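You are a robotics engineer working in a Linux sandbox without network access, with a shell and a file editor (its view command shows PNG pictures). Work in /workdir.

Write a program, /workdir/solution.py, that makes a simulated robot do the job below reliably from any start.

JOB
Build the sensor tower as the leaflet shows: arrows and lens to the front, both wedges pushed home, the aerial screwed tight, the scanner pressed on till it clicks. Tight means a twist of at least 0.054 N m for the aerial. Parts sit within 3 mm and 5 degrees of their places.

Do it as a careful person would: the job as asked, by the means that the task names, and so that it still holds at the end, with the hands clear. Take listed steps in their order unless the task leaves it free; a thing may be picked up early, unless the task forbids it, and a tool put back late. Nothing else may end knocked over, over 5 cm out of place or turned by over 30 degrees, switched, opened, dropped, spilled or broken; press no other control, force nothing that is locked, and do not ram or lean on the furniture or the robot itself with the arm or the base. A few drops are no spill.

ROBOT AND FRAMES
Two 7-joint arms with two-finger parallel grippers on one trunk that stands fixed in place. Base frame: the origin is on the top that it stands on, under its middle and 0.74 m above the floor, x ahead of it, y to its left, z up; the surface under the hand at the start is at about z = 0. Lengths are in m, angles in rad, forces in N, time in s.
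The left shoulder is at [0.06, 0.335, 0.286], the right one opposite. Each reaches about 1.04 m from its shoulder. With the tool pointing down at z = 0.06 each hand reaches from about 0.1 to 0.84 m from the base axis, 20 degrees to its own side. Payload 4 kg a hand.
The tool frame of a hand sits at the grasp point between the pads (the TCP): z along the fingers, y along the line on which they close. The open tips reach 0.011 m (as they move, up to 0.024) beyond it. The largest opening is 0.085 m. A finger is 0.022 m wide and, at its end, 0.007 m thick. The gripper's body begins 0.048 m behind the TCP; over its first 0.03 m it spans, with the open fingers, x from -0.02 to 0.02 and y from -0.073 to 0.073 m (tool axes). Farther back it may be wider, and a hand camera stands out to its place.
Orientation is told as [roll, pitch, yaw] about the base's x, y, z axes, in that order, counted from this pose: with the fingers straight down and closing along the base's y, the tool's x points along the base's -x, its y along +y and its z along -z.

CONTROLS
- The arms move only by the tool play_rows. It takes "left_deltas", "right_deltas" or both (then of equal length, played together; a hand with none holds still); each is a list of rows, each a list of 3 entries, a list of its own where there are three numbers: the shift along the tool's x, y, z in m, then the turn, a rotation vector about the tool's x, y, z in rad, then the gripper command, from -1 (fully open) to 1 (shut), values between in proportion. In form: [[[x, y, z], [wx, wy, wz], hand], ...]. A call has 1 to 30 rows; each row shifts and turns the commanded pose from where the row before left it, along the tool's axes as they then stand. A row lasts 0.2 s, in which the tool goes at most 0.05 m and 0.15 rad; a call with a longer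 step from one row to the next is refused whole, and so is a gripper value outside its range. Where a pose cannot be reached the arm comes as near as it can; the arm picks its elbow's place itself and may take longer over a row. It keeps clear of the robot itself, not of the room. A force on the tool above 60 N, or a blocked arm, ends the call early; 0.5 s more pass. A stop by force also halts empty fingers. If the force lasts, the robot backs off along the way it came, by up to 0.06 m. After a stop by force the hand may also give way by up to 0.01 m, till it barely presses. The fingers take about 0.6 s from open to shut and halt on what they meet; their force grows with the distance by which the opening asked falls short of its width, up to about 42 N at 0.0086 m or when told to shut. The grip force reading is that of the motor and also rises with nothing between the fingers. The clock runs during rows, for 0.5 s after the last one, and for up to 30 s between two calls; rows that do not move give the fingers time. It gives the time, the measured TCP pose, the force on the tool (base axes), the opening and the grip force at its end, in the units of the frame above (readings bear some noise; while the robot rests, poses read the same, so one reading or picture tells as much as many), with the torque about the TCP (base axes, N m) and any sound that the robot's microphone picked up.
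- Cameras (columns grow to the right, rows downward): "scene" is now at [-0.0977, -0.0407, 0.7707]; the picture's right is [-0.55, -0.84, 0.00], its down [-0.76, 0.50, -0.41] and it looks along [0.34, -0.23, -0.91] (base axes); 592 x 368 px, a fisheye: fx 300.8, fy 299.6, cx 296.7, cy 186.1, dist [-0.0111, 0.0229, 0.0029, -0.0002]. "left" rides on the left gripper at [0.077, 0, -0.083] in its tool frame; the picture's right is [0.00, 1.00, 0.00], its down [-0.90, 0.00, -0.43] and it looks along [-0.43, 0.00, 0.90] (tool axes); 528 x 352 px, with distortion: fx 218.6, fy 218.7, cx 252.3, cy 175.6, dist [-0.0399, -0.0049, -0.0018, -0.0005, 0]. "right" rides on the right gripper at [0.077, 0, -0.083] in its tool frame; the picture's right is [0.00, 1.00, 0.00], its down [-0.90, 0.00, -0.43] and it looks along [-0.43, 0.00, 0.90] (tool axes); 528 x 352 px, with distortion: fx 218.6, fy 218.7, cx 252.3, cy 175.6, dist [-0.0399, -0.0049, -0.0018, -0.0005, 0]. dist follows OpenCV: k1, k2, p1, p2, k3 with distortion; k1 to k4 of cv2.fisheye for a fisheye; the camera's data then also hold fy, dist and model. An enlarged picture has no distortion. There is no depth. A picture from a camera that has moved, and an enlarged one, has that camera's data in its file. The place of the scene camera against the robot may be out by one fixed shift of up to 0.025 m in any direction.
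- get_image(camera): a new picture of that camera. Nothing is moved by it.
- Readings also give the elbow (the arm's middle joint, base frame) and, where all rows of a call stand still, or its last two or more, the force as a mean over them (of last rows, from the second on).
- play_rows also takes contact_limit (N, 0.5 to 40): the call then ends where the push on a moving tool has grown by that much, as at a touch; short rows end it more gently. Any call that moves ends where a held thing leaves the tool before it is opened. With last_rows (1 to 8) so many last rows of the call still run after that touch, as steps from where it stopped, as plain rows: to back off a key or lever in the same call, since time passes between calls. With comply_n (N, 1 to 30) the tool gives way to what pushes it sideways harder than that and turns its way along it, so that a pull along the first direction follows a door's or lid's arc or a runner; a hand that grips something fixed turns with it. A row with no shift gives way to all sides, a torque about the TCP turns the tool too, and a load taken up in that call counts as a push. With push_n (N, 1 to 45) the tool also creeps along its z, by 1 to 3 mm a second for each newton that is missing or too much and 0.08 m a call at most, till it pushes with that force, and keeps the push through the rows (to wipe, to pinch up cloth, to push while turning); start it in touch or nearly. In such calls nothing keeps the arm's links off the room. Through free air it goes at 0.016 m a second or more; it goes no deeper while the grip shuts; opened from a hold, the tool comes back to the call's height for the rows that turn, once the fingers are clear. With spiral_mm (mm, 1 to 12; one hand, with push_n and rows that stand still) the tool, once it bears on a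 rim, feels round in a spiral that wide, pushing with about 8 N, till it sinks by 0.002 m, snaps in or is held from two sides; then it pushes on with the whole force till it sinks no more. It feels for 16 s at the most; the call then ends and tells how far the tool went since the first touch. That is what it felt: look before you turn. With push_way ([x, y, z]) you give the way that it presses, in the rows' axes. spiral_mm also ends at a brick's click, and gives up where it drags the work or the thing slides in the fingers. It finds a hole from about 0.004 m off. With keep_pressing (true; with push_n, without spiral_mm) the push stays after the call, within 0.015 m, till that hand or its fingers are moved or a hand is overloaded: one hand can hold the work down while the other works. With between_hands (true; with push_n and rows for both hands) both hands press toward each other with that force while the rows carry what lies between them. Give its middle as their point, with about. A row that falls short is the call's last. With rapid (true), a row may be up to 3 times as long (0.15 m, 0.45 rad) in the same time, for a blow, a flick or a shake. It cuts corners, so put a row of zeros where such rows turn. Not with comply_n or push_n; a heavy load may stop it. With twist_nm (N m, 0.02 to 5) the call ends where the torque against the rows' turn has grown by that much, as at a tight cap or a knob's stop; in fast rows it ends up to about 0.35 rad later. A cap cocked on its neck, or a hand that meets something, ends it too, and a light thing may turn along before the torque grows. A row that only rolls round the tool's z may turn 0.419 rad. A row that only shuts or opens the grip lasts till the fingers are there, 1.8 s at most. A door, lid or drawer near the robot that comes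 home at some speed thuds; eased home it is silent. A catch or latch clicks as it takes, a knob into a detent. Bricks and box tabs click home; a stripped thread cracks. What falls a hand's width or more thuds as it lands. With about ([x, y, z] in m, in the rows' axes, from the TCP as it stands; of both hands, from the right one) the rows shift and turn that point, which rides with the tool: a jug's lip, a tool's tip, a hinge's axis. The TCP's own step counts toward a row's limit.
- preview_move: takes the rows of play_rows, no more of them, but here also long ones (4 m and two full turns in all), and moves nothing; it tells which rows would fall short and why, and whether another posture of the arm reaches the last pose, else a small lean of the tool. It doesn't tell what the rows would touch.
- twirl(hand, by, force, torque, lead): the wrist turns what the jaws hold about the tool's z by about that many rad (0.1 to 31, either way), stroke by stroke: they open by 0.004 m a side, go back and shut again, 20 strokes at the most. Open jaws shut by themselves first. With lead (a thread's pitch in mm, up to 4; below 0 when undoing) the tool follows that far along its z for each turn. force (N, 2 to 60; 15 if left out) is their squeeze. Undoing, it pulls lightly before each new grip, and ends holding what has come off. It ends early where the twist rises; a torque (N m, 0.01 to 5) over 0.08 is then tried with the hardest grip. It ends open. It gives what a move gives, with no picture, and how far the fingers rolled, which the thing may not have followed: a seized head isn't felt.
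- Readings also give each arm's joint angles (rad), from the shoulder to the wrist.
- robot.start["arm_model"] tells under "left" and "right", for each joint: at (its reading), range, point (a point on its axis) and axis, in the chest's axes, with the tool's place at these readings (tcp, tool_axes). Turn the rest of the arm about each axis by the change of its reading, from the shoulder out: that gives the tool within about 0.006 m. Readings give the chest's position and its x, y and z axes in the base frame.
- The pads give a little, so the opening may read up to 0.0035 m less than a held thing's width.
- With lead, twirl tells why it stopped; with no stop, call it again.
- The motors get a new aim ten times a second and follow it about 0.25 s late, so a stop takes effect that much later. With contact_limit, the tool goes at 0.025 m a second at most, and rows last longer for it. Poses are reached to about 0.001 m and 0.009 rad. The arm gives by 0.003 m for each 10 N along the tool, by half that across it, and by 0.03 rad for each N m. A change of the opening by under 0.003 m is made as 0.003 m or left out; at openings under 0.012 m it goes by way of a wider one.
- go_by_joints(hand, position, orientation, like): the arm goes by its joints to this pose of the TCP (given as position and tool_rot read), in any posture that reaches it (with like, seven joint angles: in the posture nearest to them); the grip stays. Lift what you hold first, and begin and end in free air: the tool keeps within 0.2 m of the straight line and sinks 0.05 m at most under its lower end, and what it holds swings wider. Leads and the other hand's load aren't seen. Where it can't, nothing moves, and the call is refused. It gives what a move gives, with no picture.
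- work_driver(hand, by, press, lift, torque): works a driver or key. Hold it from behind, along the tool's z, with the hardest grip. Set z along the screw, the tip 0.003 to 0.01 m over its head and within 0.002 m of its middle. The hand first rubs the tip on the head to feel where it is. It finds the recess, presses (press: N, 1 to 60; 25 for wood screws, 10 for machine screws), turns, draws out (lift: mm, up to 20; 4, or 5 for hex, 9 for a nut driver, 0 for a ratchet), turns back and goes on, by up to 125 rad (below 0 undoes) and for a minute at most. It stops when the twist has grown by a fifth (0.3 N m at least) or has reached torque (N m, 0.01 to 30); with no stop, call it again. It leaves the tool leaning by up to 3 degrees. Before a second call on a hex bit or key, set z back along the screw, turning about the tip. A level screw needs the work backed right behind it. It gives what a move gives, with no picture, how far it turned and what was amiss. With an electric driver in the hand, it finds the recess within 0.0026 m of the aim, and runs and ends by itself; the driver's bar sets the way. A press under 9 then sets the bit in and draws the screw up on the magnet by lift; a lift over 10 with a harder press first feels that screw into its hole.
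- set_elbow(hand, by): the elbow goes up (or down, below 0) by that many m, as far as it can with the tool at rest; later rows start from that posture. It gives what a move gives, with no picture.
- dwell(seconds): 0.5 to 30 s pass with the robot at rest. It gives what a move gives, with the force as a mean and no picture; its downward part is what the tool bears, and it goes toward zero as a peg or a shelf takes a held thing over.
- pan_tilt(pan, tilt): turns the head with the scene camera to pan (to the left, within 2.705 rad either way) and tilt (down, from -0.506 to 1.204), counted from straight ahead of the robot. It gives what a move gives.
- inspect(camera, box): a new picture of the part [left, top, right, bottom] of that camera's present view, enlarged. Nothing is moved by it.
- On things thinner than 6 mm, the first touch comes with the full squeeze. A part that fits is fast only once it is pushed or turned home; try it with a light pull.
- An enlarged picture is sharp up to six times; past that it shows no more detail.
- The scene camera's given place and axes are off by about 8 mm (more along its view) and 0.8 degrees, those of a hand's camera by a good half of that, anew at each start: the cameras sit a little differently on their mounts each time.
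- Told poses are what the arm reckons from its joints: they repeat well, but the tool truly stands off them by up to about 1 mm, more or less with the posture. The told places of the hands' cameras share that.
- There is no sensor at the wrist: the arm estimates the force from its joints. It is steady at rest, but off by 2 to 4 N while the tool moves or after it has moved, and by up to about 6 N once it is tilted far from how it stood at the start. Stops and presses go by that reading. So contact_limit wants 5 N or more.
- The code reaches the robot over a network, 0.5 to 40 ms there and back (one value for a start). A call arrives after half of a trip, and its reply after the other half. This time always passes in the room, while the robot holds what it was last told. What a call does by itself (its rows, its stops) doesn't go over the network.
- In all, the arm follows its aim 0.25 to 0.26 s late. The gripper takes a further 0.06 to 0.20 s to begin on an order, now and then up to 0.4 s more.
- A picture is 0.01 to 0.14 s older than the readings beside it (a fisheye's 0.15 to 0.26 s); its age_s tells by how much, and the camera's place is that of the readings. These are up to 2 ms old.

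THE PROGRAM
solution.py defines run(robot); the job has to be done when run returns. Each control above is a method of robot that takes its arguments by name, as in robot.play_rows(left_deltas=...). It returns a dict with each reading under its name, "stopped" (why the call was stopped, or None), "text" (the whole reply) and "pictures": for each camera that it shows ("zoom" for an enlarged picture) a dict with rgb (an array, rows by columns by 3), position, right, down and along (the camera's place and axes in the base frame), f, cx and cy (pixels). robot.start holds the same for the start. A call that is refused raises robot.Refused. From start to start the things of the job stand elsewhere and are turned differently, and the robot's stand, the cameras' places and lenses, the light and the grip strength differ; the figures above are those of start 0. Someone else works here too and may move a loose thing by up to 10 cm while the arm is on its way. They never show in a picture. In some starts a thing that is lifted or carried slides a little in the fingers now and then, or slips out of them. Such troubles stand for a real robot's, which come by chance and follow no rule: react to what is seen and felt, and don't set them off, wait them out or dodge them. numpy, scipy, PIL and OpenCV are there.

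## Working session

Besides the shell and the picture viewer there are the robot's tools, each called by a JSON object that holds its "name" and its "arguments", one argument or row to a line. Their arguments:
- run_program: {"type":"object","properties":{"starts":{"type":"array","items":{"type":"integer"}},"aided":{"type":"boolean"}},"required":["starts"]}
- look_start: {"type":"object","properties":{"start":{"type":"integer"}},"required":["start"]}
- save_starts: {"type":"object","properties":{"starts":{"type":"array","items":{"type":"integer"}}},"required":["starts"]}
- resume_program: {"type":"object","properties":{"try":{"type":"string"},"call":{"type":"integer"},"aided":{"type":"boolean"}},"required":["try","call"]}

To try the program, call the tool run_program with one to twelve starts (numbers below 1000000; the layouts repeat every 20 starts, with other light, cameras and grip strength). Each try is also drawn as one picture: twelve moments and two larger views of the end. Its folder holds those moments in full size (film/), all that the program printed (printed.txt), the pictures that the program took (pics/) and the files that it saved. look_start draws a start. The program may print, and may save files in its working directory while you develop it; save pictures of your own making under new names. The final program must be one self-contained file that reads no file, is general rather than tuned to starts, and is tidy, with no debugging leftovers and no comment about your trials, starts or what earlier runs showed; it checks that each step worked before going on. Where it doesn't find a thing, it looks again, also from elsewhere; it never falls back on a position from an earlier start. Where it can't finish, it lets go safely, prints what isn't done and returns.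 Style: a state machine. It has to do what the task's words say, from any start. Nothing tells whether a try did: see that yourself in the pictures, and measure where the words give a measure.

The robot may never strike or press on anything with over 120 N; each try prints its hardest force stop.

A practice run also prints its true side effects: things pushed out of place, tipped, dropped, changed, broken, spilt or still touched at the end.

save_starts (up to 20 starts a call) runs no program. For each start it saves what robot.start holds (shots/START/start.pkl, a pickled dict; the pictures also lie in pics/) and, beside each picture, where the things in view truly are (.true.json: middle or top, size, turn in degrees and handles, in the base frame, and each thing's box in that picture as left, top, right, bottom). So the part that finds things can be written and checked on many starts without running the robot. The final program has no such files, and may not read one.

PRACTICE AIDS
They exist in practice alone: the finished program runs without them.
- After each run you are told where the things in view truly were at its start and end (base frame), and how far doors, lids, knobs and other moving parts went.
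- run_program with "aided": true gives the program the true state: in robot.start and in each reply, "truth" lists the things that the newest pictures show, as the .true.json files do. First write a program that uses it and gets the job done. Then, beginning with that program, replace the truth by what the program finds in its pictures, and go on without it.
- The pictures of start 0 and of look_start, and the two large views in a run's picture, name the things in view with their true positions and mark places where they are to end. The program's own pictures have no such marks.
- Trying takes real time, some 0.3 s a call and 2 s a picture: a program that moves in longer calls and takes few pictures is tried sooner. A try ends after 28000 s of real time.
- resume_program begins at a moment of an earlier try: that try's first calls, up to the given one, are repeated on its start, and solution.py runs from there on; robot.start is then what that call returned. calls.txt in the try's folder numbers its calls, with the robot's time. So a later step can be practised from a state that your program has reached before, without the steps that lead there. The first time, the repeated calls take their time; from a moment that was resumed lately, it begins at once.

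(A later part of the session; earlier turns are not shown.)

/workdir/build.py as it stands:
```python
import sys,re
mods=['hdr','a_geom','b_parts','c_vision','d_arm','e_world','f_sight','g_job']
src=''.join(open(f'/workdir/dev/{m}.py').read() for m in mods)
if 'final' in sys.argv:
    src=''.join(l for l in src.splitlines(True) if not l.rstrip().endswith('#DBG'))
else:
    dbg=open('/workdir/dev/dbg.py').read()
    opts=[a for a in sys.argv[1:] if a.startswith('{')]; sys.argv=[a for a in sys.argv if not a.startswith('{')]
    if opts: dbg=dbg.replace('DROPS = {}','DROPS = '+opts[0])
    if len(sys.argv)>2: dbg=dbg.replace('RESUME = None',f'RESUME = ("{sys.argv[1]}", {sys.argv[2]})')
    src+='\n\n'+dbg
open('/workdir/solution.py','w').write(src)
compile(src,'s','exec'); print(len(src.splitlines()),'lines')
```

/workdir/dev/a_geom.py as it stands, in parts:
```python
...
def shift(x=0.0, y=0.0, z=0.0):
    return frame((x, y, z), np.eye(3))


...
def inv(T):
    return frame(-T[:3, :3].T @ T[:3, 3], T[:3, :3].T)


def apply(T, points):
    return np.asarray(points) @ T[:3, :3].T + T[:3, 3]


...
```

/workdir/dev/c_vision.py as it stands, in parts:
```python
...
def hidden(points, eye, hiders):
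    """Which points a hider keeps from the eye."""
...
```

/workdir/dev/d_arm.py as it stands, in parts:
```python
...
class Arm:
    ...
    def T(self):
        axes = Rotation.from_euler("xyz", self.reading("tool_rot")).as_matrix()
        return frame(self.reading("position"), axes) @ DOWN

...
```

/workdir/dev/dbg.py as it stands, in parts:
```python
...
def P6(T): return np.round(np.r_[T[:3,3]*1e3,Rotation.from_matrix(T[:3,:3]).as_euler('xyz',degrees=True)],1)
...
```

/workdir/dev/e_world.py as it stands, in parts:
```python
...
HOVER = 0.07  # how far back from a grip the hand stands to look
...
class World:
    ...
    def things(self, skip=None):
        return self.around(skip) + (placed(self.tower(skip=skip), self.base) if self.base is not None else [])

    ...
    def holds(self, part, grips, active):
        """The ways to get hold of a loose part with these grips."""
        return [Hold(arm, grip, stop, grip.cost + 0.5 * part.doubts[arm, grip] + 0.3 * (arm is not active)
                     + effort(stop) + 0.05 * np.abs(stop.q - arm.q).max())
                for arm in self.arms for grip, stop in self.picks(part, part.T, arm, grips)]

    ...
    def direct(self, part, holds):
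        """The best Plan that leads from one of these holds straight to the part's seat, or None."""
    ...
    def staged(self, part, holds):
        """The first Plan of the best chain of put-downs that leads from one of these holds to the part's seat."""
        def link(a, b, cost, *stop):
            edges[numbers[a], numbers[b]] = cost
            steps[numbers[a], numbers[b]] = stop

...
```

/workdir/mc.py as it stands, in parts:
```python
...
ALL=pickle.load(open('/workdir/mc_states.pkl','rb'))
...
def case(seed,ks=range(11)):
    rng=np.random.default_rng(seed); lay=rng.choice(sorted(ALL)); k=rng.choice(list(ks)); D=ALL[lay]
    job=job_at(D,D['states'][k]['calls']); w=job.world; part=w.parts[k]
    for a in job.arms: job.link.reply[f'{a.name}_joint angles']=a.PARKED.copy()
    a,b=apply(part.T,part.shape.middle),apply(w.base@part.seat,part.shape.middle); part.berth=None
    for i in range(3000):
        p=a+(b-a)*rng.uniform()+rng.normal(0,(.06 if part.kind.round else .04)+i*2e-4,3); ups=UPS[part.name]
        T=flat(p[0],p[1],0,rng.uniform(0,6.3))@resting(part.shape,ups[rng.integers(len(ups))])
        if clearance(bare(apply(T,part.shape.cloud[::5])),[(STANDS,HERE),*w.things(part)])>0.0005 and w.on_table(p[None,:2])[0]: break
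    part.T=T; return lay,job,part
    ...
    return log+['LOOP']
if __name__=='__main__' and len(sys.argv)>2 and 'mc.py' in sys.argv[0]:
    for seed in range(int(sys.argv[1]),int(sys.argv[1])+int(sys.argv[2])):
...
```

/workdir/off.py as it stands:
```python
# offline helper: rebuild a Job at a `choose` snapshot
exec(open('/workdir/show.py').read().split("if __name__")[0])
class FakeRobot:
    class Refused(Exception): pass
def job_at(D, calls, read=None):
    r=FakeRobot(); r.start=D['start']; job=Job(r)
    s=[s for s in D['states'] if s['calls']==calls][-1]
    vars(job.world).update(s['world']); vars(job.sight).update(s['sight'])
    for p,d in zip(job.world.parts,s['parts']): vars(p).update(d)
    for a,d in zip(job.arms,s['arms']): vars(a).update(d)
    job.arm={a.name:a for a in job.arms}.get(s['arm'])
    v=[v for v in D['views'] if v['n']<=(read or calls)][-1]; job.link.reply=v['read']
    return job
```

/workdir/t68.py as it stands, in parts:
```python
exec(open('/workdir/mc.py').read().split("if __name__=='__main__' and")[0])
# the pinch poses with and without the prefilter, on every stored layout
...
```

View /workdir/m.png

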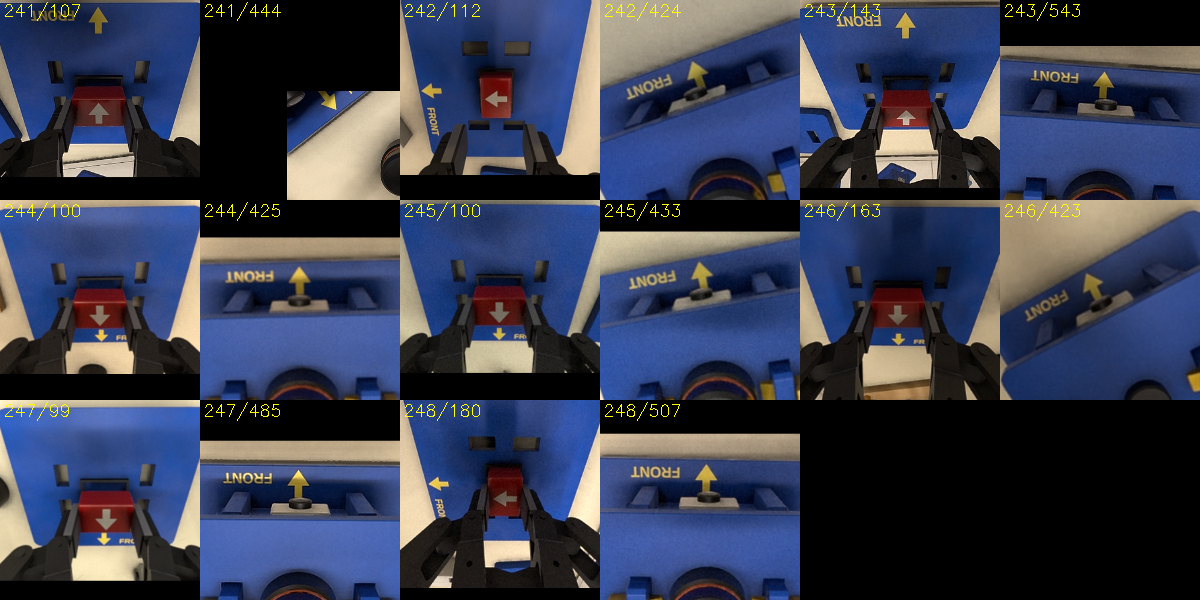

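View /workdir/m2.png

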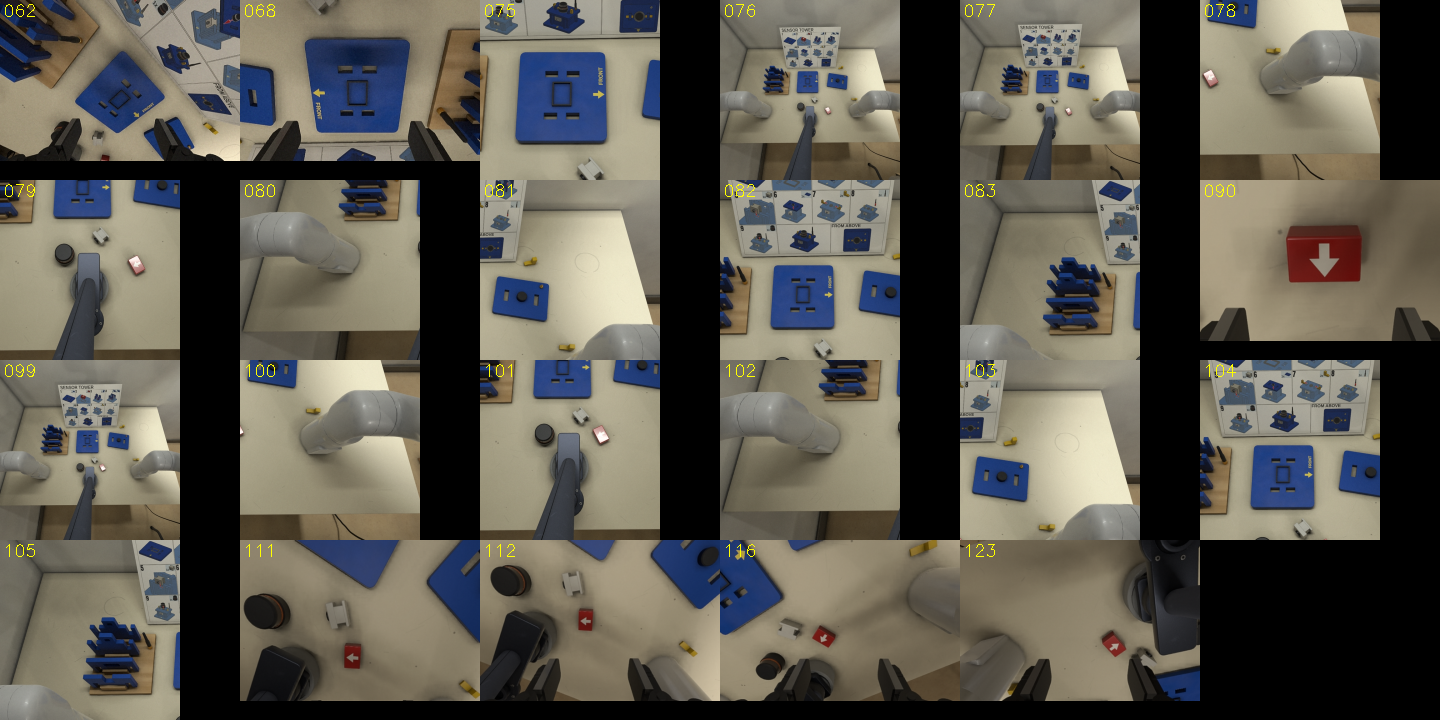

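```bash
cd /workdir && cat > t69.py <<'EOF'
import cv2,glob,numpy as np,sys,json
run,a,b,out=sys.argv[1],int(sys.argv[2]),int(sys.argv[3]),sys.argv[4]
f=[p for p in sorted(glob.glob(f'/workdir/runs/{run}/pics/*_zoom.png')) if a<=int(p.split('/')[-1][:3])<=b]
W,H,C=(int(sys.argv[5]) if len(sys.argv)>5 else 200),0,0
H=W*2//3; C=1400//W
ims=[]
for p in f:
    im=cv2.imread(p)
    if im.shape[0]==im.shape[1]: continue
    o=cv2.resize(np.clip(im*1.4,0,255).astype(np.uint8),(W,H),interpolation=cv2.INTER_AREA); cv2.putText(o,p.split('/')[-1][:3],(3,16),0,.55,(0,255,255),1); ims.append(o)
while len(ims)%C: ims.append(ims[0]*0)
cv2.imwrite(out,np.vstack([np.hstack(ims[i:i+C]) for i in range(0,len(ims),C)]))
EOF
python t69.py 051_start246 385 520 m.png 230; python t69.py 051_start247 90 400 m2.png 140
```

```text
(no output)
```

View /workdir/m.png

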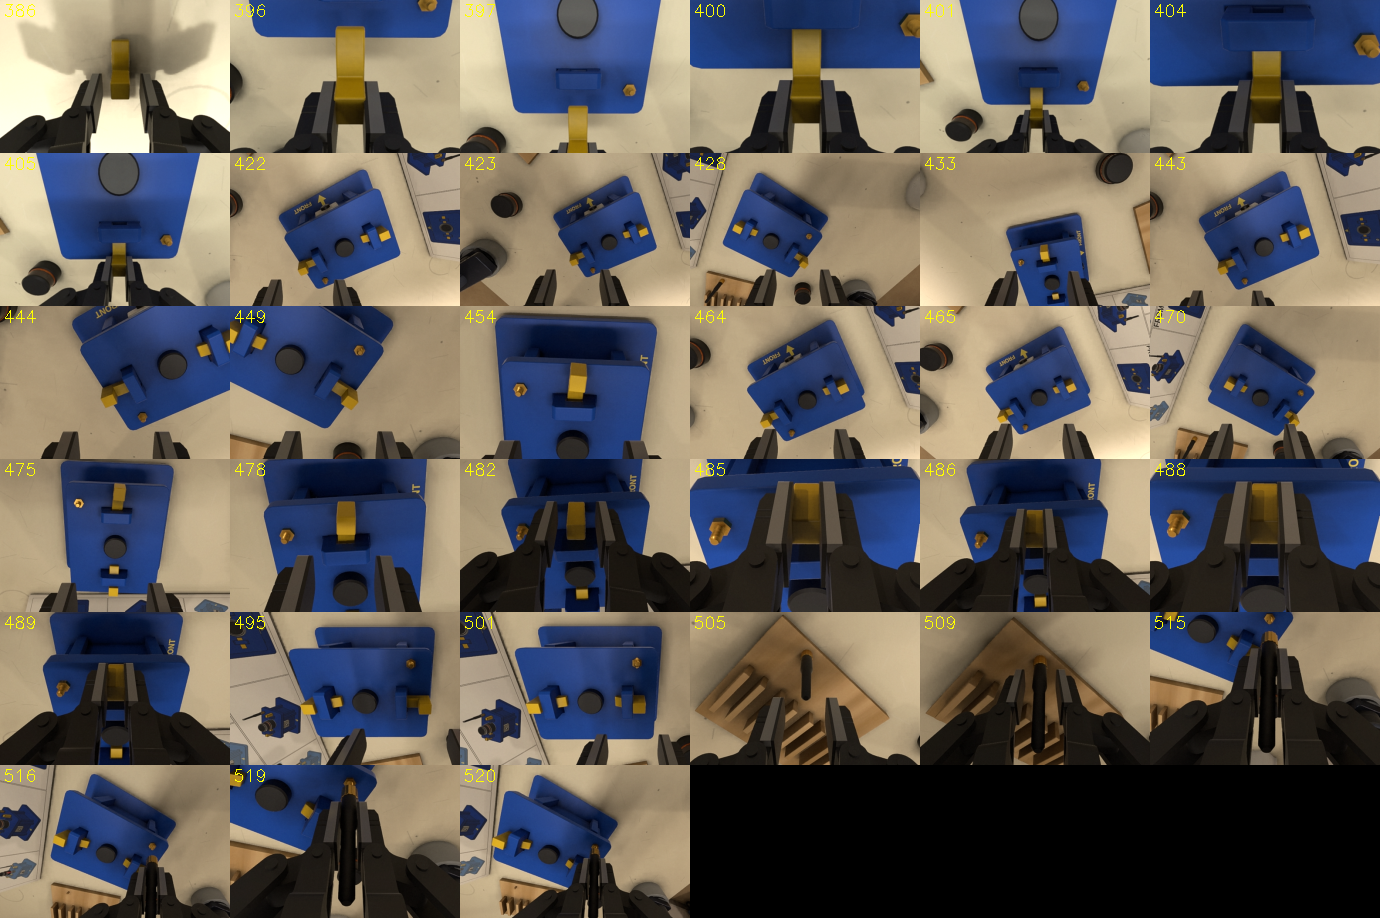

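View /workdir/m2.png

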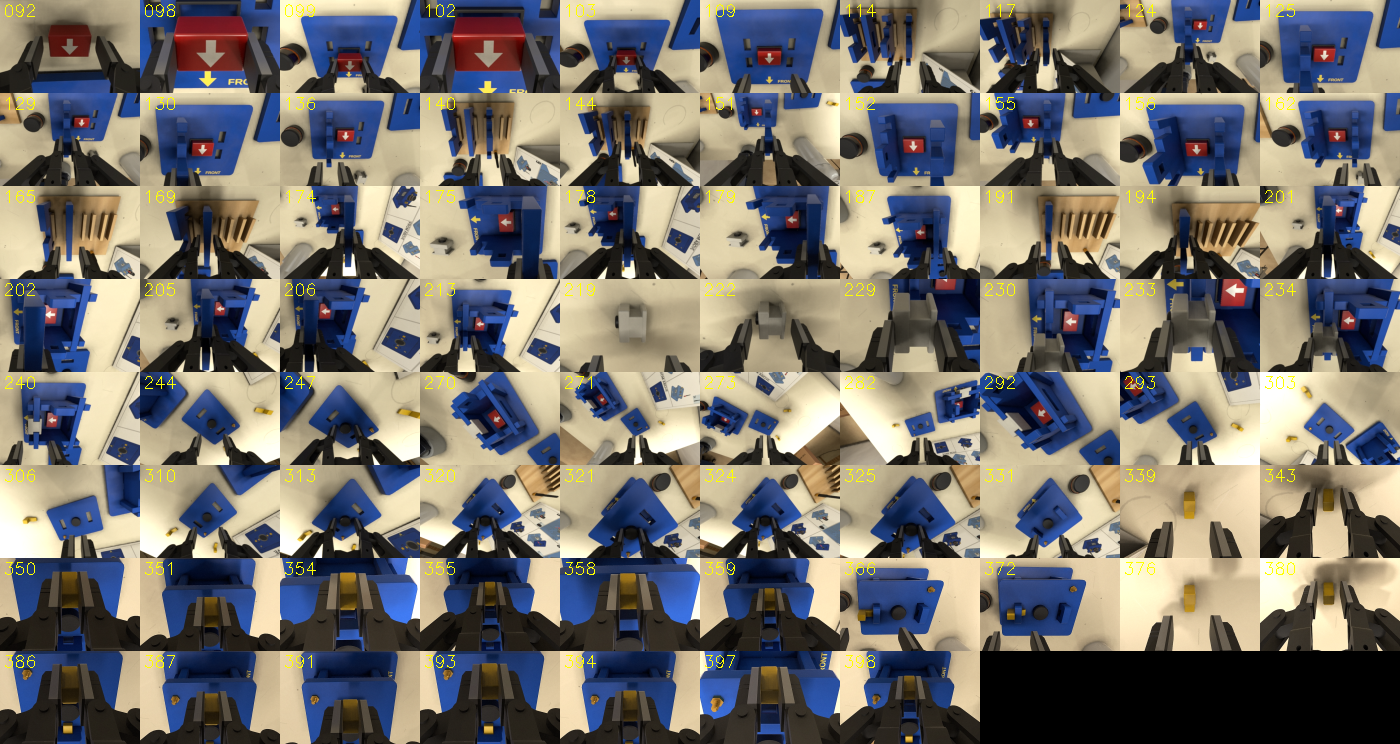

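{"name": "run_program", "arguments": {
  "starts": [70309,70310,70311,70312,70313,70314,70315,70316,70317,70318,70319,70320]
}}

```text
start 70309: the program ran to its end; ended at 737 s after 381 calls; force stops 0; side effects: none; picture: runs/052_start70309/film.png
truly, at the start (base frame, m): tower base middle [0.313, 0.091, 0.011], turned -100.0 degrees; gyro module middle [0.169, 0.14, 0.011], turned -146.0 degrees; tabbed side wall middle [0.372, 0.389, 0.07], turned -79.0 degrees; tabbed side wall middle [0.421, 0.398, 0.07], turned -79.0 degrees; notched front panel middle [0.274, 0.37, 0.047], turned -79.0 degrees; windowed rear panel middle [0.323, 0.379, 0.047], turned -79.0 degrees; camera middle [0.113, -0.116, 0.015], turned -102.0 degrees; roof plate middle [0.366, -0.123, 0.012], turned -94.0 degrees; wedge middle [0.28, -0.278, 0.013], turned -90.0 degrees; wedge middle [0.406, -0.276, 0.013], turned -73.0 degrees; laser scanner middle [0.134, 0.242, 0.024], turned -143.0 degrees; aerial middle [0.414, 0.303, 0.055], turned -79.0 degrees; panel holder middle [0.35, 0.369, 0.017], turned -79.0 degrees; leaflet middle [0.584, 0.095, 0.133], turned -90.0 degrees
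truly, at the end (base frame, m): tower base middle [0.312, 0.091, 0.011], turned -100.0 degrees; tabbed side wall middle [0.305, 0.046, 0.063], turned 171.0 degrees; tabbed side wall middle [0.32, 0.135, 0.063], turned 171.0 degrees; notched front panel middle [0.268, 0.098, 0.052], turned -99.0 degrees; windowed rear panel middle [0.357, 0.083, 0.052], turned -99.0 degrees; camera middle [0.263, 0.099, 0.071], turned -99.0 degrees; roof plate middle [0.312, 0.091, 0.099], turned -99.0 degrees; wedge middle [0.305, 0.044, 0.112], turned -99.0 degrees; wedge middle [0.319, 0.138, 0.112], turned 81.0 degrees; laser scanner middle [0.312, 0.091, 0.123], turned 175.0 degrees; aerial middle [0.349, 0.028, 0.145], turned -157.0 degrees
The tower is built.

start 70310: the program ran to its end; ended at 766 s after 395 calls; force stops 0; side effects: none; picture: runs/052_start70310/film.png
truly, at the start (base frame, m): tower base middle [0.328, 0.079, 0.011], turned 88.0 degrees; gyro module middle [0.186, 0.031, 0.011], turned -74.0 degrees; tabbed side wall middle [0.38, 0.312, 0.07], turned -90.0 degrees; tabbed side wall middle [0.43, 0.312, 0.07], turned -90.0 degrees; notched front panel middle [0.28, 0.311, 0.047], turned -90.0 degrees; windowed rear panel middle [0.33, 0.311, 0.047], turned -90.0 degrees; camera middle [0.122, 0.06, 0.015], turned -141.0 degrees; roof plate middle [0.336, -0.124, 0.012], turned -94.0 degrees; wedge middle [0.249, -0.275, 0.013], turned -108.0 degrees; wedge middle [0.437, -0.167, 0.013], turned -70.0 degrees; laser scanner middle [0.164, 0.207, 0.024], turned -1.0 degrees; aerial middle [0.406, 0.22, 0.055], turned -90.0 degrees; panel holder middle [0.356, 0.297, 0.017], turned -90.0 degrees; leaflet middle [0.58, 0.094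, 0.133], turned -88.0 degrees
truly, at the end (base frame, m): tower base middle [0.326, 0.08, 0.011], turned 87.0 degrees; gyro module middle [0.325, 0.08, 0.028], turned 86.0 degrees; tabbed side wall middle [0.329, 0.125, 0.063], turned 177.0 degrees; tabbed side wall middle [0.324, 0.035, 0.063], turned 177.0 degrees; notched front panel middle [0.371, 0.077, 0.052], turned -93.0 degrees; windowed rear panel middle [0.281, 0.083, 0.052], turned -93.0 degrees; roof plate middle [0.327, 0.08, 0.099], turned 87.0 degrees; wedge middle [0.324, 0.032, 0.112], turned -93.0 degrees; wedge middle [0.329, 0.128, 0.112], turned 87.0 degrees; laser scanner middle [0.327, 0.08, 0.123], turned -2.0 degrees; aerial middle [0.284, 0.139, 0.145], turned -97.0 degrees
The tower is built.

start 70311: the program ran to its end; ended at 1101 s after 552 calls; force stops 0; side effects: none; picture: runs/052_start70311/film.png
truly, at the start (base frame, m): tower base middle [0.297, 0.022, 0.011], turned 0.0 degrees; gyro module middle [0.06, -0.128, 0.011], turned -153.0 degrees; tabbed side wall middle [0.312, 0.278, 0.07], turned -90.0 degrees; tabbed side wall middle [0.362, 0.278, 0.07], turned -90.0 degrees; notched front panel middle [0.212, 0.277, 0.047], turned -90.0 degrees; windowed rear panel middle [0.262, 0.277, 0.047], turned -90.0 degrees; camera middle [0.141, -0.029, 0.015], turned -141.0 degrees; roof plate middle [0.302, -0.22, 0.012], turned -100.0 degrees; wedge middle [0.147, -0.333, 0.013], turned -98.0 degrees; wedge middle [0.429, -0.26, 0.013], turned -80.0 degrees; laser scanner middle [0.09, 0.069, 0.024], turned -85.0 degrees; aerial middle [0.338, 0.186, 0.055], turned -90.0 degrees; leaflet middle [0.528, -0.005, 0.133], turned -89.0 degrees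; panel holder middle [0.288, 0.262, 0.017], turned -90.0 degrees
truly, at the end (base frame, m): tower base middle [0.297, 0.022, 0.011], turned 0.0 degrees; tabbed side wall middle [0.343, 0.023, 0.063], turned -90.0 degrees; tabbed side wall middle [0.252, 0.022, 0.063], turned -90.0 degrees; notched front panel middle [0.297, -0.022, 0.052], turned -180.0 degrees; windowed rear panel middle [0.298, 0.068, 0.052], turned -180.0 degrees; camera middle [0.297, -0.028, 0.071], turned 0.0 degrees; roof plate middle [0.298, 0.022, 0.099], turned 1.0 degrees; wedge middle [0.346, 0.023, 0.112], turned 1.0 degrees; wedge middle [0.25, 0.022, 0.112], turned -179.0 degrees; laser scanner middle [0.298, 0.022, 0.123], turned -144.0 degrees; aerial middle [0.353, 0.069, 0.145], turned -87.0 degrees
grasp: the scanner isn't between the fingers
grasp: the scanner isn't between the fingers
The tower is built.

start 70312: the program ran to its end; ended at 758 s after 382 calls; force stops 0; side effects: none; picture: runs/052_start70312/film.png
truly, at the start (base frame, m): tower base middle [0.3, 0.033, 0.011], turned -90.0 degrees; gyro module middle [0.132, -0.116, 0.011], turned 161.0 degrees; tabbed side wall middle [0.365, 0.339, 0.07], turned -89.0 degrees; tabbed side wall middle [0.415, 0.339, 0.07], turned -89.0 degrees; notched front panel middle [0.265, 0.337, 0.047], turned -89.0 degrees; windowed rear panel middle [0.315, 0.338, 0.047], turned -89.0 degrees; camera middle [0.195, -0.229, 0.015], turned 60.0 degrees; roof plate middle [0.375, -0.17, 0.012], turned -90.0 degrees; wedge middle [0.242, -0.325, 0.013], turned -124.0 degrees; wedge middle [0.459, -0.294, 0.013], turned -55.0 degrees; laser scanner middle [0.155, 0.175, 0.024], turned -122.0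 degrees; aerial middle [0.391, 0.247, 0.055], turned -89.0 degrees; leaflet middle [0.574, -0.011, 0.133], turned -92.0 degrees; panel holder middle [0.34, 0.323, 0.017], turned -89.0 degrees
truly, at the end (base frame, m): tower base middle [0.301, 0.035, 0.011], turned -90.0 degrees; tabbed side wall middle [0.3, -0.01, 0.063], turned 180.0 degrees; tabbed side wall middle [0.3, 0.08, 0.063], turned -180.0 degrees; notched front panel middle [0.256, 0.035, 0.052], turned -90.0 degrees; windowed rear panel middle [0.346, 0.035, 0.052], turned -90.0 degrees; camera middle [0.25, 0.035, 0.071], turned -90.0 degrees; roof plate middle [0.3, 0.035, 0.099], turned -90.0 degrees; wedge middle [0.3, 0.083, 0.112], turned 91.0 degrees; wedge middle [0.3, -0.013, 0.112], turned -89.0 degrees; laser scanner middle [0.3, 0.035, 0.123], turned -126.0 degrees; aerial middle [0.346, -0.021, 0.145], turned -103.0 degrees
The tower is built.

start 70313: the program ran to its end; ended at 764 s after 386 calls; force stops 0; side effects: none; picture: runs/052_start70313/film.png
truly, at the start (base frame, m): tower base middle [0.351, 0.005, 0.011], turned 1.0 degrees; gyro module middle [0.189, 0.098, 0.011], turned 1.0 degrees; tabbed side wall middle [0.377, 0.275, 0.07], turned -87.0 degrees; tabbed side wall middle [0.426, 0.277, 0.07], turned -87.0 degrees; notched front panel middle [0.277, 0.27, 0.047], turned -87.0 degrees; windowed rear panel middle [0.327, 0.273, 0.047], turned -87.0 degrees; camera middle [0.201, 0.006, 0.015], turned 172.0 degrees; roof plate middle [0.313, -0.208, 0.012], turned -68.0 degrees; wedge middle [0.414, -0.368, 0.013], turned -117.0 degrees; wedge middle [0.329, -0.398, 0.013], turned -79.0 degrees; laser scanner middle [0.069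, 0.072, 0.024], turned 180.0 degrees; aerial middle [0.406, 0.184, 0.055], turned -87.0 degrees; leaflet middle [0.582, -0.019, 0.133], turned -91.0 degrees; panel holder middle [0.352, 0.259, 0.017], turned -87.0 degrees
truly, at the end (base frame, m): tower base middle [0.35, 0.005, 0.011], turned 1.0 degrees; gyro module middle [0.35, 0.006, 0.028], turned 0.0 degrees; tabbed side wall middle [0.395, 0.006, 0.063], turned -90.0 degrees; tabbed side wall middle [0.305, 0.004, 0.063], turned -89.0 degrees; notched front panel middle [0.35, -0.04, 0.052], turned -179.0 degrees; windowed rear panel middle [0.35, 0.05, 0.052], turned -179.0 degrees; camera middle [0.35, -0.045, 0.071], turned 0.0 degrees; roof plate middle [0.35, 0.005, 0.099], turned 1.0 degrees; wedge middle [0.302, 0.004, 0.112], turned -179.0 degrees; wedge middle [0.398, 0.005, 0.112], turned 0.0 degrees; laser scanner middle [0.35, 0.005, 0.123], turned 166.0 degrees; aerial middle [0.405, 0.051, 0.145], turned -119.0 degrees
The tower is built.

start 70314: the program ran to its end; ended at 763 s after 390 calls; force stops 0; side effects: none; picture: runs/052_start70314/film.png
truly, at the start (base frame, m): tower base middle [0.29, 0.045, 0.011], turned -90.0 degrees; gyro module middle [0.141, -0.067, 0.011], turned 134.0 degrees; tabbed side wall middle [0.372, 0.287, 0.07], turned -87.0 degrees; tabbed side wall middle [0.422, 0.289, 0.07], turned -87.0 degrees; notched front panel middle [0.272, 0.282, 0.047], turned -87.0 degrees; windowed rear panel middle [0.322, 0.284, 0.047], turned -87.0 degrees; camera middle [0.271, -0.145, 0.015], turned 44.0 degrees; roof plate middle [0.375, -0.17, 0.012], turned -90.0 degrees; wedge middle [0.254, -0.289, 0.013], turned -109.0 degrees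; wedge middle [0.351, -0.331, 0.013], turned -53.0 degrees; laser scanner middle [0.153, 0.153, 0.024], turned -68.0 degrees; aerial middle [0.402, 0.196, 0.055], turned -87.0 degrees; leaflet middle [0.584, 0.045, 0.133], turned -90.0 degrees; panel holder middle [0.348, 0.27, 0.017], turned -87.0 degrees
truly, at the end (base frame, m): tower base middle [0.288, 0.042, 0.011], turned -90.0 degrees; tabbed side wall middle [0.287, -0.002, 0.063], turned -180.0 degrees; tabbed side wall middle [0.287, 0.088, 0.063], turned -180.0 degrees; notched front panel middle [0.242, 0.043, 0.052], turned -90.0 degrees; windowed rear panel middle [0.333, 0.043, 0.052], turned -90.0 degrees; camera middle [0.237, 0.042, 0.071], turned -90.0 degrees; roof plate middle [0.287, 0.043, 0.099], turned -89.0 degrees; wedge middle [0.288, -0.005, 0.112], turned -89.0 degrees; wedge middle [0.287, 0.091, 0.112], turned 91.0 degrees; laser scanner middle [0.287, 0.043, 0.123], turned -108.0 degrees; aerial middle [0.334, -0.013, 0.145], turned -130.0 degrees
The tower is built.

start 70315: the program ran to its end; ended at 1947 s after 955 calls; force stops 0; side effects: none; picture: runs/052_start70315/film.png
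truly, at the start (base frame, m): tower base middle [0.304, 0.03, 0.011], turned -85.0 degrees; gyro module middle [0.061, 0.106, 0.011], turned 177.0 degrees; tabbed side wall middle [0.325, 0.284, 0.07], turned -82.0 degrees; tabbed side wall middle [0.374, 0.291, 0.07], turned -82.0 degrees; notched front panel middle [0.226, 0.27, 0.047], turned -82.0 degrees; windowed rear panel middle [0.275, 0.277, 0.047], turned -82.0 degrees; camera middle [0.157, -0.079, 0.015], turned -170.0 degrees; roof plate middle [0.306, -0.172, 0.012], turned -86.0 degrees; wedge middle [0.21, -0.313, 0.013], turned -58.0 degrees; wedge middle [0.435, -0.294, 0.013], turned -116.0 degrees; laser scanner middle [0.131, 0.23, 0.024], turned -73.0 degrees; aerial middle [0.363, 0.196, 0.055], turned -82.0 degrees; leaflet middle [0.534, 0.045, 0.133], turned -90.0 degrees; panel holder middle [0.302, 0.266, 0.017], turned -82.0 degrees
truly, at the end (base frame, m): tower base middle [0.302, 0.038, 0.011], turned -84.0 degrees; tabbed side wall middle [0.307, -0.007, 0.063], turned -174.0 degrees; tabbed side wall middle [0.298, 0.083, 0.063], turned 6.0 degrees; notched front panel middle [0.257, 0.034, 0.052], turned -84.0 degrees; windowed rear panel middle [0.347, 0.043, 0.052], turned -84.0 degrees; camera middle [0.251, 0.033, 0.071], turned -84.0 degrees; roof plate middle [0.303, 0.038, 0.099], turned -84.0 degrees; wedge middle [0.307, -0.01, 0.112], turned -84.0 degrees; wedge middle [0.298, 0.086, 0.112], turned 95.0 degrees; laser scanner middle [0.303, 0.038, 0.123], turned -120.0 degrees; aerial middle [0.354, -0.013, 0.145], turned -127.0 degrees
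carry: the arm was stopped: stopped (left hand): the held thing left the tool; the commanded pose is now the measured one
sink: the left wall doesn't go in
carry: the arm was stopped: stopped (right hand): the held thing left the tool; the commanded pose is now the measured one
carry: the arm was stopped: stopped (left hand): the held thing left the tool; the commanded pose is now the measured one
carry: the arm was stopped: stopped (left hand): the held thing left the tool; the commanded pose is now the measured one
carry: the arm was stopped: stopped (left hand): the held thing left the tool; the commanded pose is now the measured one
grasp: the left wedge isn't between the fingers
The tower is built.

start 70316: the program ran to its end; ended at 1347 s after 655 calls; force stops 0; side effects: none; picture: runs/052_start70316/film.png
truly, at the start (base frame, m): tower base middle [0.243, 0.114, 0.011], turned -3.0 degrees; gyro module middle [-0.012, 0.105, 0.011], turned 70.0 degrees; tabbed side wall middle [0.28, 0.361, 0.07], turned -89.0 degrees; tabbed side wall middle [0.33, 0.362, 0.07], turned -89.0 degrees; notched front panel middle [0.18, 0.359, 0.047], turned -89.0 degrees; windowed rear panel middle [0.23, 0.36, 0.047], turned -89.0 degrees; camera middle [0.047, -0.126, 0.015], turned -145.0 degrees; roof plate middle [0.234, -0.112, 0.012], turned -73.0 degrees; wedge middle [0.179, -0.297, 0.013], turned -82.0 degrees; wedge middle [0.291, -0.291, 0.013], turned -60.0 degrees; laser scanner middle [0.014, 0.216, 0.024], turned -67.0 degrees; aerial middle [0.307, 0.269, 0.055], turned -89.0 degrees; leaflet middle [0.474, 0.116, 0.133], turned -91.0 degrees; panel holder middle [0.255, 0.345, 0.017], turned -89.0 degrees
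truly, at the end (base frame, m): tower base middle [0.253, 0.111, 0.011], turned -5.0 degrees; tabbed side wall middle [0.298, 0.107, 0.063], turned -96.0 degrees; tabbed side wall middle [0.208, 0.115, 0.063], turned -95.0 degrees; camera middle [0.248, 0.06, 0.071], turned -6.0 degrees; roof plate middle [0.253, 0.111, 0.099], turned -5.0 degrees; wedge middle [0.301, 0.107, 0.112], turned -5.0 degrees; wedge middle [0.205, 0.114, 0.112], turned 175.0 degrees; laser scanner middle [0.253, 0.111, 0.123], turned -107.0 degrees; aerial middle [0.312, 0.152, 0.145], turned -94.0 degrees
carry: the arm was stopped: stopped (left hand): the held thing left the tool; the commanded pose is now the measured one
lower: the hand was stopped: stopped in row 9 (left hand): the held thing left the tool; the commanded pose is now the measured one
lift: the hand was stopped: stopped in row 11 (right hand): the held thing left the tool; the commanded pose is now the measured one
The tower is built.

start 70317: the program ran to its end; ended at 867 s after 444 calls; force stops 0; side effects: none; picture: runs/052_start70317/film.png
truly, at the start (base frame, m): tower base middle [0.29, 0.039, 0.011], turned -94.0 degrees; gyro module middle [0.135, -0.011, 0.011], turned 93.0 degrees; tabbed side wall middle [0.375, 0.316, 0.07], turned -92.0 degrees; tabbed side wall middle [0.425, 0.314, 0.07], turned -92.0 degrees; notched front panel middle [0.276, 0.321, 0.047], turned -92.0 degrees; windowed rear panel middle [0.325, 0.318, 0.047], turned -92.0 degrees; camera middle [0.119, -0.121, 0.015], turned -109.0 degrees; roof plate middle [0.322, -0.18, 0.012], turned -88.0 degrees; wedge middle [0.201, -0.185, 0.013], turned -95.0 degrees; wedge middle [0.365, -0.309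, 0.013], turned -72.0 degrees; laser scanner middle [0.133, 0.079, 0.024], turned -54.0 degrees; aerial middle [0.397, 0.223, 0.055], turned -92.0 degrees; leaflet middle [0.574, 0.048, 0.133], turned -89.0 degrees; panel holder middle [0.35, 0.302, 0.017], turned -92.0 degrees
truly, at the end (base frame, m): tower base middle [0.29, 0.039, 0.011], turned -94.0 degrees; gyro module middle [0.289, 0.039, 0.028], turned -94.0 degrees; tabbed side wall middle [0.287, -0.005, 0.063], turned 176.0 degrees; tabbed side wall middle [0.293, 0.084, 0.063], turned 176.0 degrees; notched front panel middle [0.245, 0.043, 0.052], turned -94.0 degrees; windowed rear panel middle [0.335, 0.036, 0.052], turned -94.0 degrees; camera middle [0.239, 0.044, 0.071], turned -94.0 degrees; roof plate middle [0.29, 0.04, 0.099], turned -94.0 degrees; wedge middle [0.293, 0.088, 0.112], turned 86.0 degrees; wedge middle [0.286, -0.008, 0.112], turned -94.0 degrees; laser scanner middle [0.29, 0.04, 0.123], turned -91.0 degrees; aerial middle [0.332, -0.019, 0.145], turned -64.0 degrees
grasp: the camera isn't between the fingers
The tower is built.

start 70318: the program ran to its end; ended at 752 s after 391 calls; force stops 0; side effects: none; picture: runs/052_start70318/film.png
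truly, at the start (base frame, m): tower base middle [0.29, 0.075, 0.011], turned -87.0 degrees; gyro module middle [0.1, 0.031, 0.011], turned -160.0 degrees; tabbed side wall middle [0.371, 0.371, 0.07], turned -92.0 degrees; tabbed side wall middle [0.421, 0.37, 0.07], turned -92.0 degrees; notched front panel middle [0.271, 0.375, 0.047], turned -92.0 degrees; windowed rear panel middle [0.321, 0.373, 0.047], turned -92.0 degrees; camera middle [0.185, -0.134, 0.015], turned -154.0 degrees; roof plate middle [0.375, -0.12, 0.012], turned -90.0 degrees; wedge middle [0.437, -0.245, 0.013], turned -95.0 degrees; wedge middle [0.244, -0.224, 0.013], turned -86.0 degrees; laser scanner middle [0.184, 0.279, 0.024], turned -63.0 degrees; aerial middle [0.393, 0.279, 0.055], turned -92.0 degrees; panel holder middle [0.346, 0.357, 0.017], turned -92.0 degrees; leaflet middle [0.568, 0.087, 0.133], turned -92.0 degrees
truly, at the end (base frame, m): tower base middle [0.29, 0.076, 0.011], turned -87.0 degrees; tabbed side wall middle [0.292, 0.031, 0.063], turned -177.0 degrees; tabbed side wall middle [0.288, 0.121, 0.063], turned -177.0 degrees; notched front panel middle [0.245, 0.073, 0.052], turned -87.0 degrees; windowed rear panel middle [0.335, 0.078, 0.052], turned -87.0 degrees; camera middle [0.239, 0.073, 0.071], turned -87.0 degrees; roof plate middle [0.289, 0.075, 0.099], turned -87.0 degrees; wedge middle [0.287, 0.123, 0.112], turned 93.0 degrees; wedge middle [0.292, 0.027, 0.112], turned -87.0 degrees; laser scanner middle [0.289, 0.075, 0.123], turned -61.0 degrees; aerial middle [0.338, 0.022, 0.145], turned -145.0 degrees
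The tower is built.

start 70319: the program ran to its end; ended at 841 s after 419 calls; force stops 0; side effects: none; picture: runs/052_start70319/film.png
truly, at the start (base frame, m): tower base middle [0.273, 0.075, 0.011], turned -86.0 degrees; gyro module middle [0.216, -0.133, 0.011], turned 93.0 degrees; tabbed side wall middle [0.323, 0.316, 0.07], turned -108.0 degrees; tabbed side wall middle [0.371, 0.301, 0.07], turned -108.0 degrees; notched front panel middle [0.228, 0.347, 0.047], turned -108.0 degrees; windowed rear panel middle [0.276, 0.331, 0.047], turned -108.0 degrees; camera middle [0.111, -0.023, 0.015], turned -112.0 degrees; roof plate middle [0.34, -0.127, 0.012], turned -87.0 degrees; wedge middle [0.23, -0.276, 0.013], turned -116.0 degrees; wedge middle [0.212, -0.345, 0.013], turned -97.0 degrees; laser scanner middle [0.047, 0.136, 0.024], turned -137.0 degrees; aerial middle [0.319, 0.221, 0.055], turned -108.0 degrees; leaflet middle [0.534, 0.045, 0.133], turned -90.0 degrees; panel holder middle [0.295, 0.309, 0.017], turned -108.0 degrees
truly, at the end (base frame, m): tower base middle [0.273, 0.075, 0.011], turned -85.0 degrees; gyro module middle [0.273, 0.076, 0.028], turned -85.0 degrees; tabbed side wall middle [0.276, 0.031, 0.063], turned -175.0 degrees; tabbed side wall middle [0.269, 0.12, 0.063], turned -175.0 degrees; notched front panel middle [0.228, 0.072, 0.052], turned -85.0 degrees; windowed rear panel middle [0.318, 0.08, 0.052], turned -85.0 degrees; camera middle [0.222, 0.072, 0.071], turned -85.0 degrees; roof plate middle [0.272, 0.076, 0.099], turned -85.0 degrees; wedge middle [0.268, 0.124, 0.112], turned 95.0 degrees; wedge middle [0.276, 0.028, 0.112], turned -85.0 degrees; laser scanner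 middle [0.272, 0.076, 0.123], turned -148.0 degrees; aerial middle [0.323, 0.024, 0.145], turned -160.0 degrees
The tower is built.

start 70320: the program ran to its end; ended at 785 s after 398 calls; force stops 0; side effects: none; picture: runs/052_start70320/film.png
truly, at the start (base frame, m): tower base middle [0.229, -0.056, 0.011], turned -177.0 degrees; gyro module middle [0.167, -0.197, 0.011], turned 52.0 degrees; tabbed side wall middle [0.375, 0.195, 0.07], turned -90.0 degrees; tabbed side wall middle [0.425, 0.195, 0.07], turned -90.0 degrees; notched front panel middle [0.275, 0.195, 0.047], turned -90.0 degrees; windowed rear panel middle [0.325, 0.195, 0.047], turned -90.0 degrees; camera middle [0.406, -0.02, 0.015], turned -122.0 degrees; roof plate middle [0.405, -0.272, 0.012], turned -88.0 degrees; wedge middle [0.294, -0.314, 0.013], turned -118.0 degrees; wedge middle [0.328, -0.436, 0.013], turned -97.0 degrees; laser scanner middle [0.189, 0.128, 0.024], turned -82.0 degrees; aerial middle [0.4, 0.103, 0.055], turned -90.0 degrees; panel holder middle [0.35, 0.18, 0.017], turned -90.0 degrees; leaflet middle [0.584, -0.055, 0.133], turned -90.0 degrees
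truly, at the end (base frame, m): tower base middle [0.229, -0.056, 0.011], turned -177.0 degrees; gyro module middle [0.229, -0.055, 0.028], turned -177.0 degrees; tabbed side wall middle [0.184, -0.058, 0.063], turned -87.0 degrees; tabbed side wall middle [0.274, -0.053, 0.063], turned -87.0 degrees; notched front panel middle [0.226, -0.011, 0.052], turned -177.0 degrees; windowed rear panel middle [0.231, -0.101, 0.052], turned -177.0 degrees; camera middle [0.226, -0.005, 0.071], turned -177.0 degrees; roof plate middle [0.229, -0.055, 0.099], turned -177.0 degrees; wedge middle [0.276, -0.052, 0.112], turned 3.0 degrees; wedge middle [0.18, -0.058, 0.112], turned -176.0 degrees; laser scanner middle [0.229, -0.055, 0.123], turned -123.0 degrees; aerial middle [0.175, -0.105, 0.145], turned -114.0 degrees
The tower is built.
```

```bash
cd /workdir && python audit.py 052 "{70309:(0.312,0.091,-100),70310:(0.326,0.08,87),70311:(0.297,0.022,0),70312:(0.301,0.035,-90),70313:(0.35,0.005,1),70314:(0.288,0.042,-90),70315:(0.302,0.038,-84),70316:(0.253,0.111,-5),70317:(0.29,0.039,-94),70318:(0.29,0.076,-87),70319:(0.273,0.075,-85),70320:(0.229,-0.056,-177)}"; ls runs/052_start70311/pics | grep zoom.png | tail -60 | cut -c1-3 | tr '\n' ' '; python t69.py 052_start70311 410 620 m2.png 175
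```

```text
380 383 388 389 393 394 404 409 412 418 419 420 421 422 423 424 429 430 433 439 450 451 454 459 469 470 475 480 484 488 493 494 495 496 497 498 499 504 505 508 514 525 526 529 534 544 545 550 555 564 568 574 575 578 579 587 592 593 598 604 
```

View /workdir/m.png

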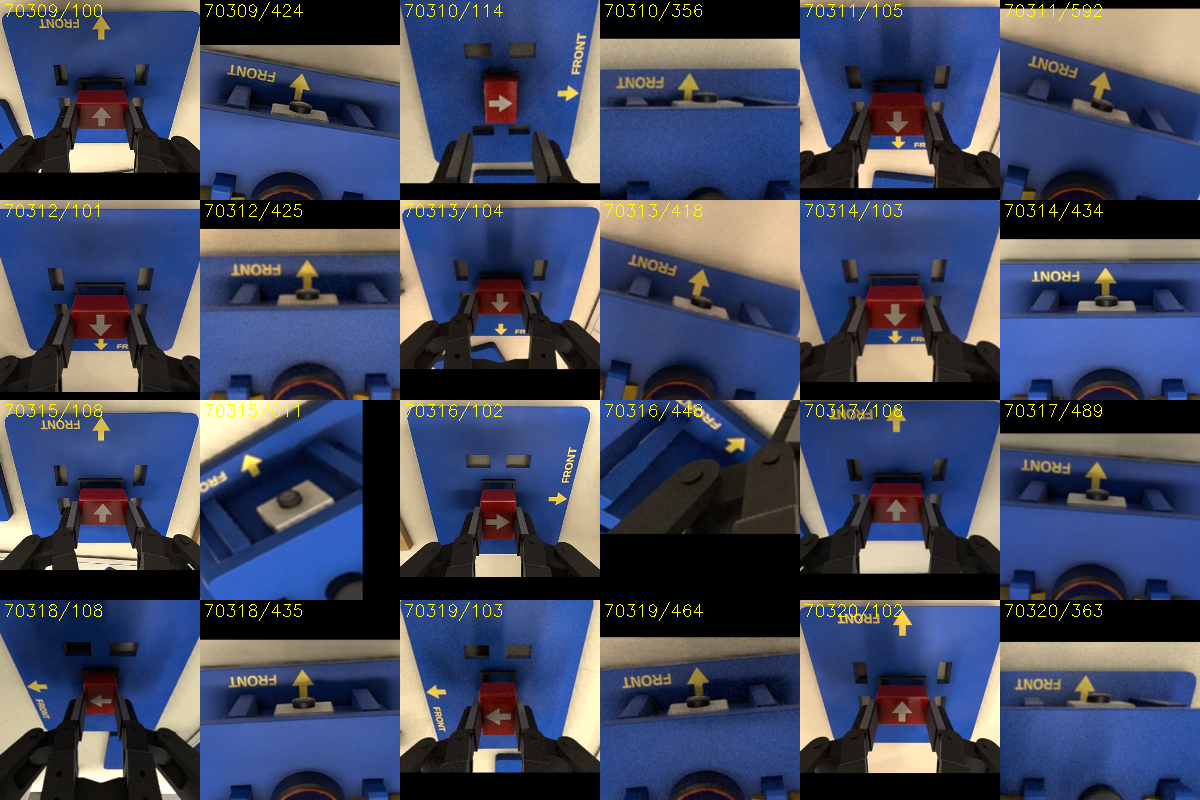

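View /workdir/m2.png

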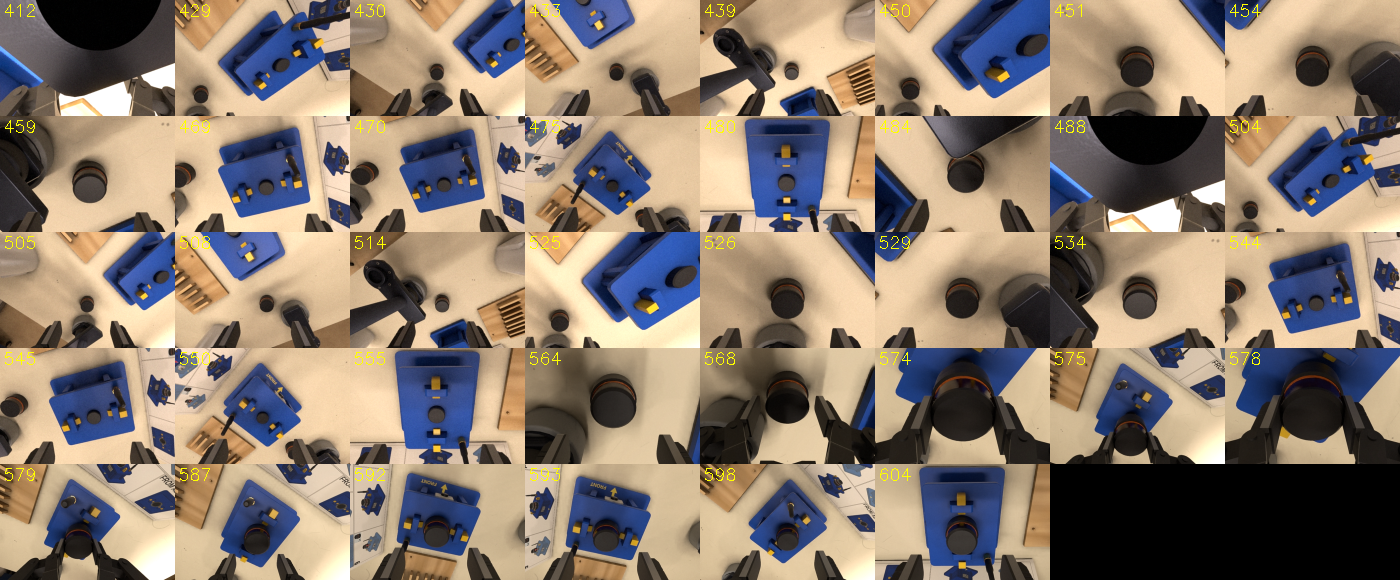

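```bash
cd /workdir && cat > t70.py <<'EOF'
exec(open('/workdir/mc.py').read().split("if __name__=='__main__' and")[0])
def blind(w,part,plan):
    mid=apply(plan.pick.T@inv(plan.grip.T),part.shape.middle)[None]
    return [int(hidden(mid,(T@plan.arm.lens)[:3,3],w.things(part))[0]) for T in (plan.pick.T,plan.pick.T@shift(z=-HOVER))]
def plan_of(job,part,active):
    w=job.world
    return w.direct(part,w.holds(part,part.kind.grips,active)) or w.staged(part,w.holds(part,part.kind.all_grips,active))
out={}
for lay,D in sorted(ALL.items()):
    for k in range(11):
        job=job_at(D,D['states'][k]['calls']); w=job.world; part=w.parts[k]
        for a in job.arms: job.link.reply[f'{a.name}_joint angles']=a.PARKED.copy()
        for active in job.arms:
            p=w.direct(part,w.holds(part,part.kind.grips,active))
            if p is None: continue
            out[lay,k,active.name]=(p.arm.name,part.kind.grips.index(p.grip),np.round(p.pick.q,2).tolist())
            if any(blind(w,part,p)): print(lay,part.name,active.name,p.arm.name,blind(w,part,p),P6(p.pick.T),flush=True)
pickle.dump(out,open(sys.argv[1],'wb')); print(len(out))
EOF
python build.py && time python t70.py /tmp/plans_a.pkl
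```

```text
2417 lines
11 scanner left left [1, 0] [  88.4   67.8   50.5 -180.     0.  -120. ]
13 scanner left left [1, 0] [ 65.3  73.7  50.5 180.    0.  -90. ]
18 gyro module left left [1, 0] [ 103.7   31.5   32.9 -180.   -12.  -160.3]
432
real	2m2.830s
user	2m1.205s
sys	0m0.911s
```

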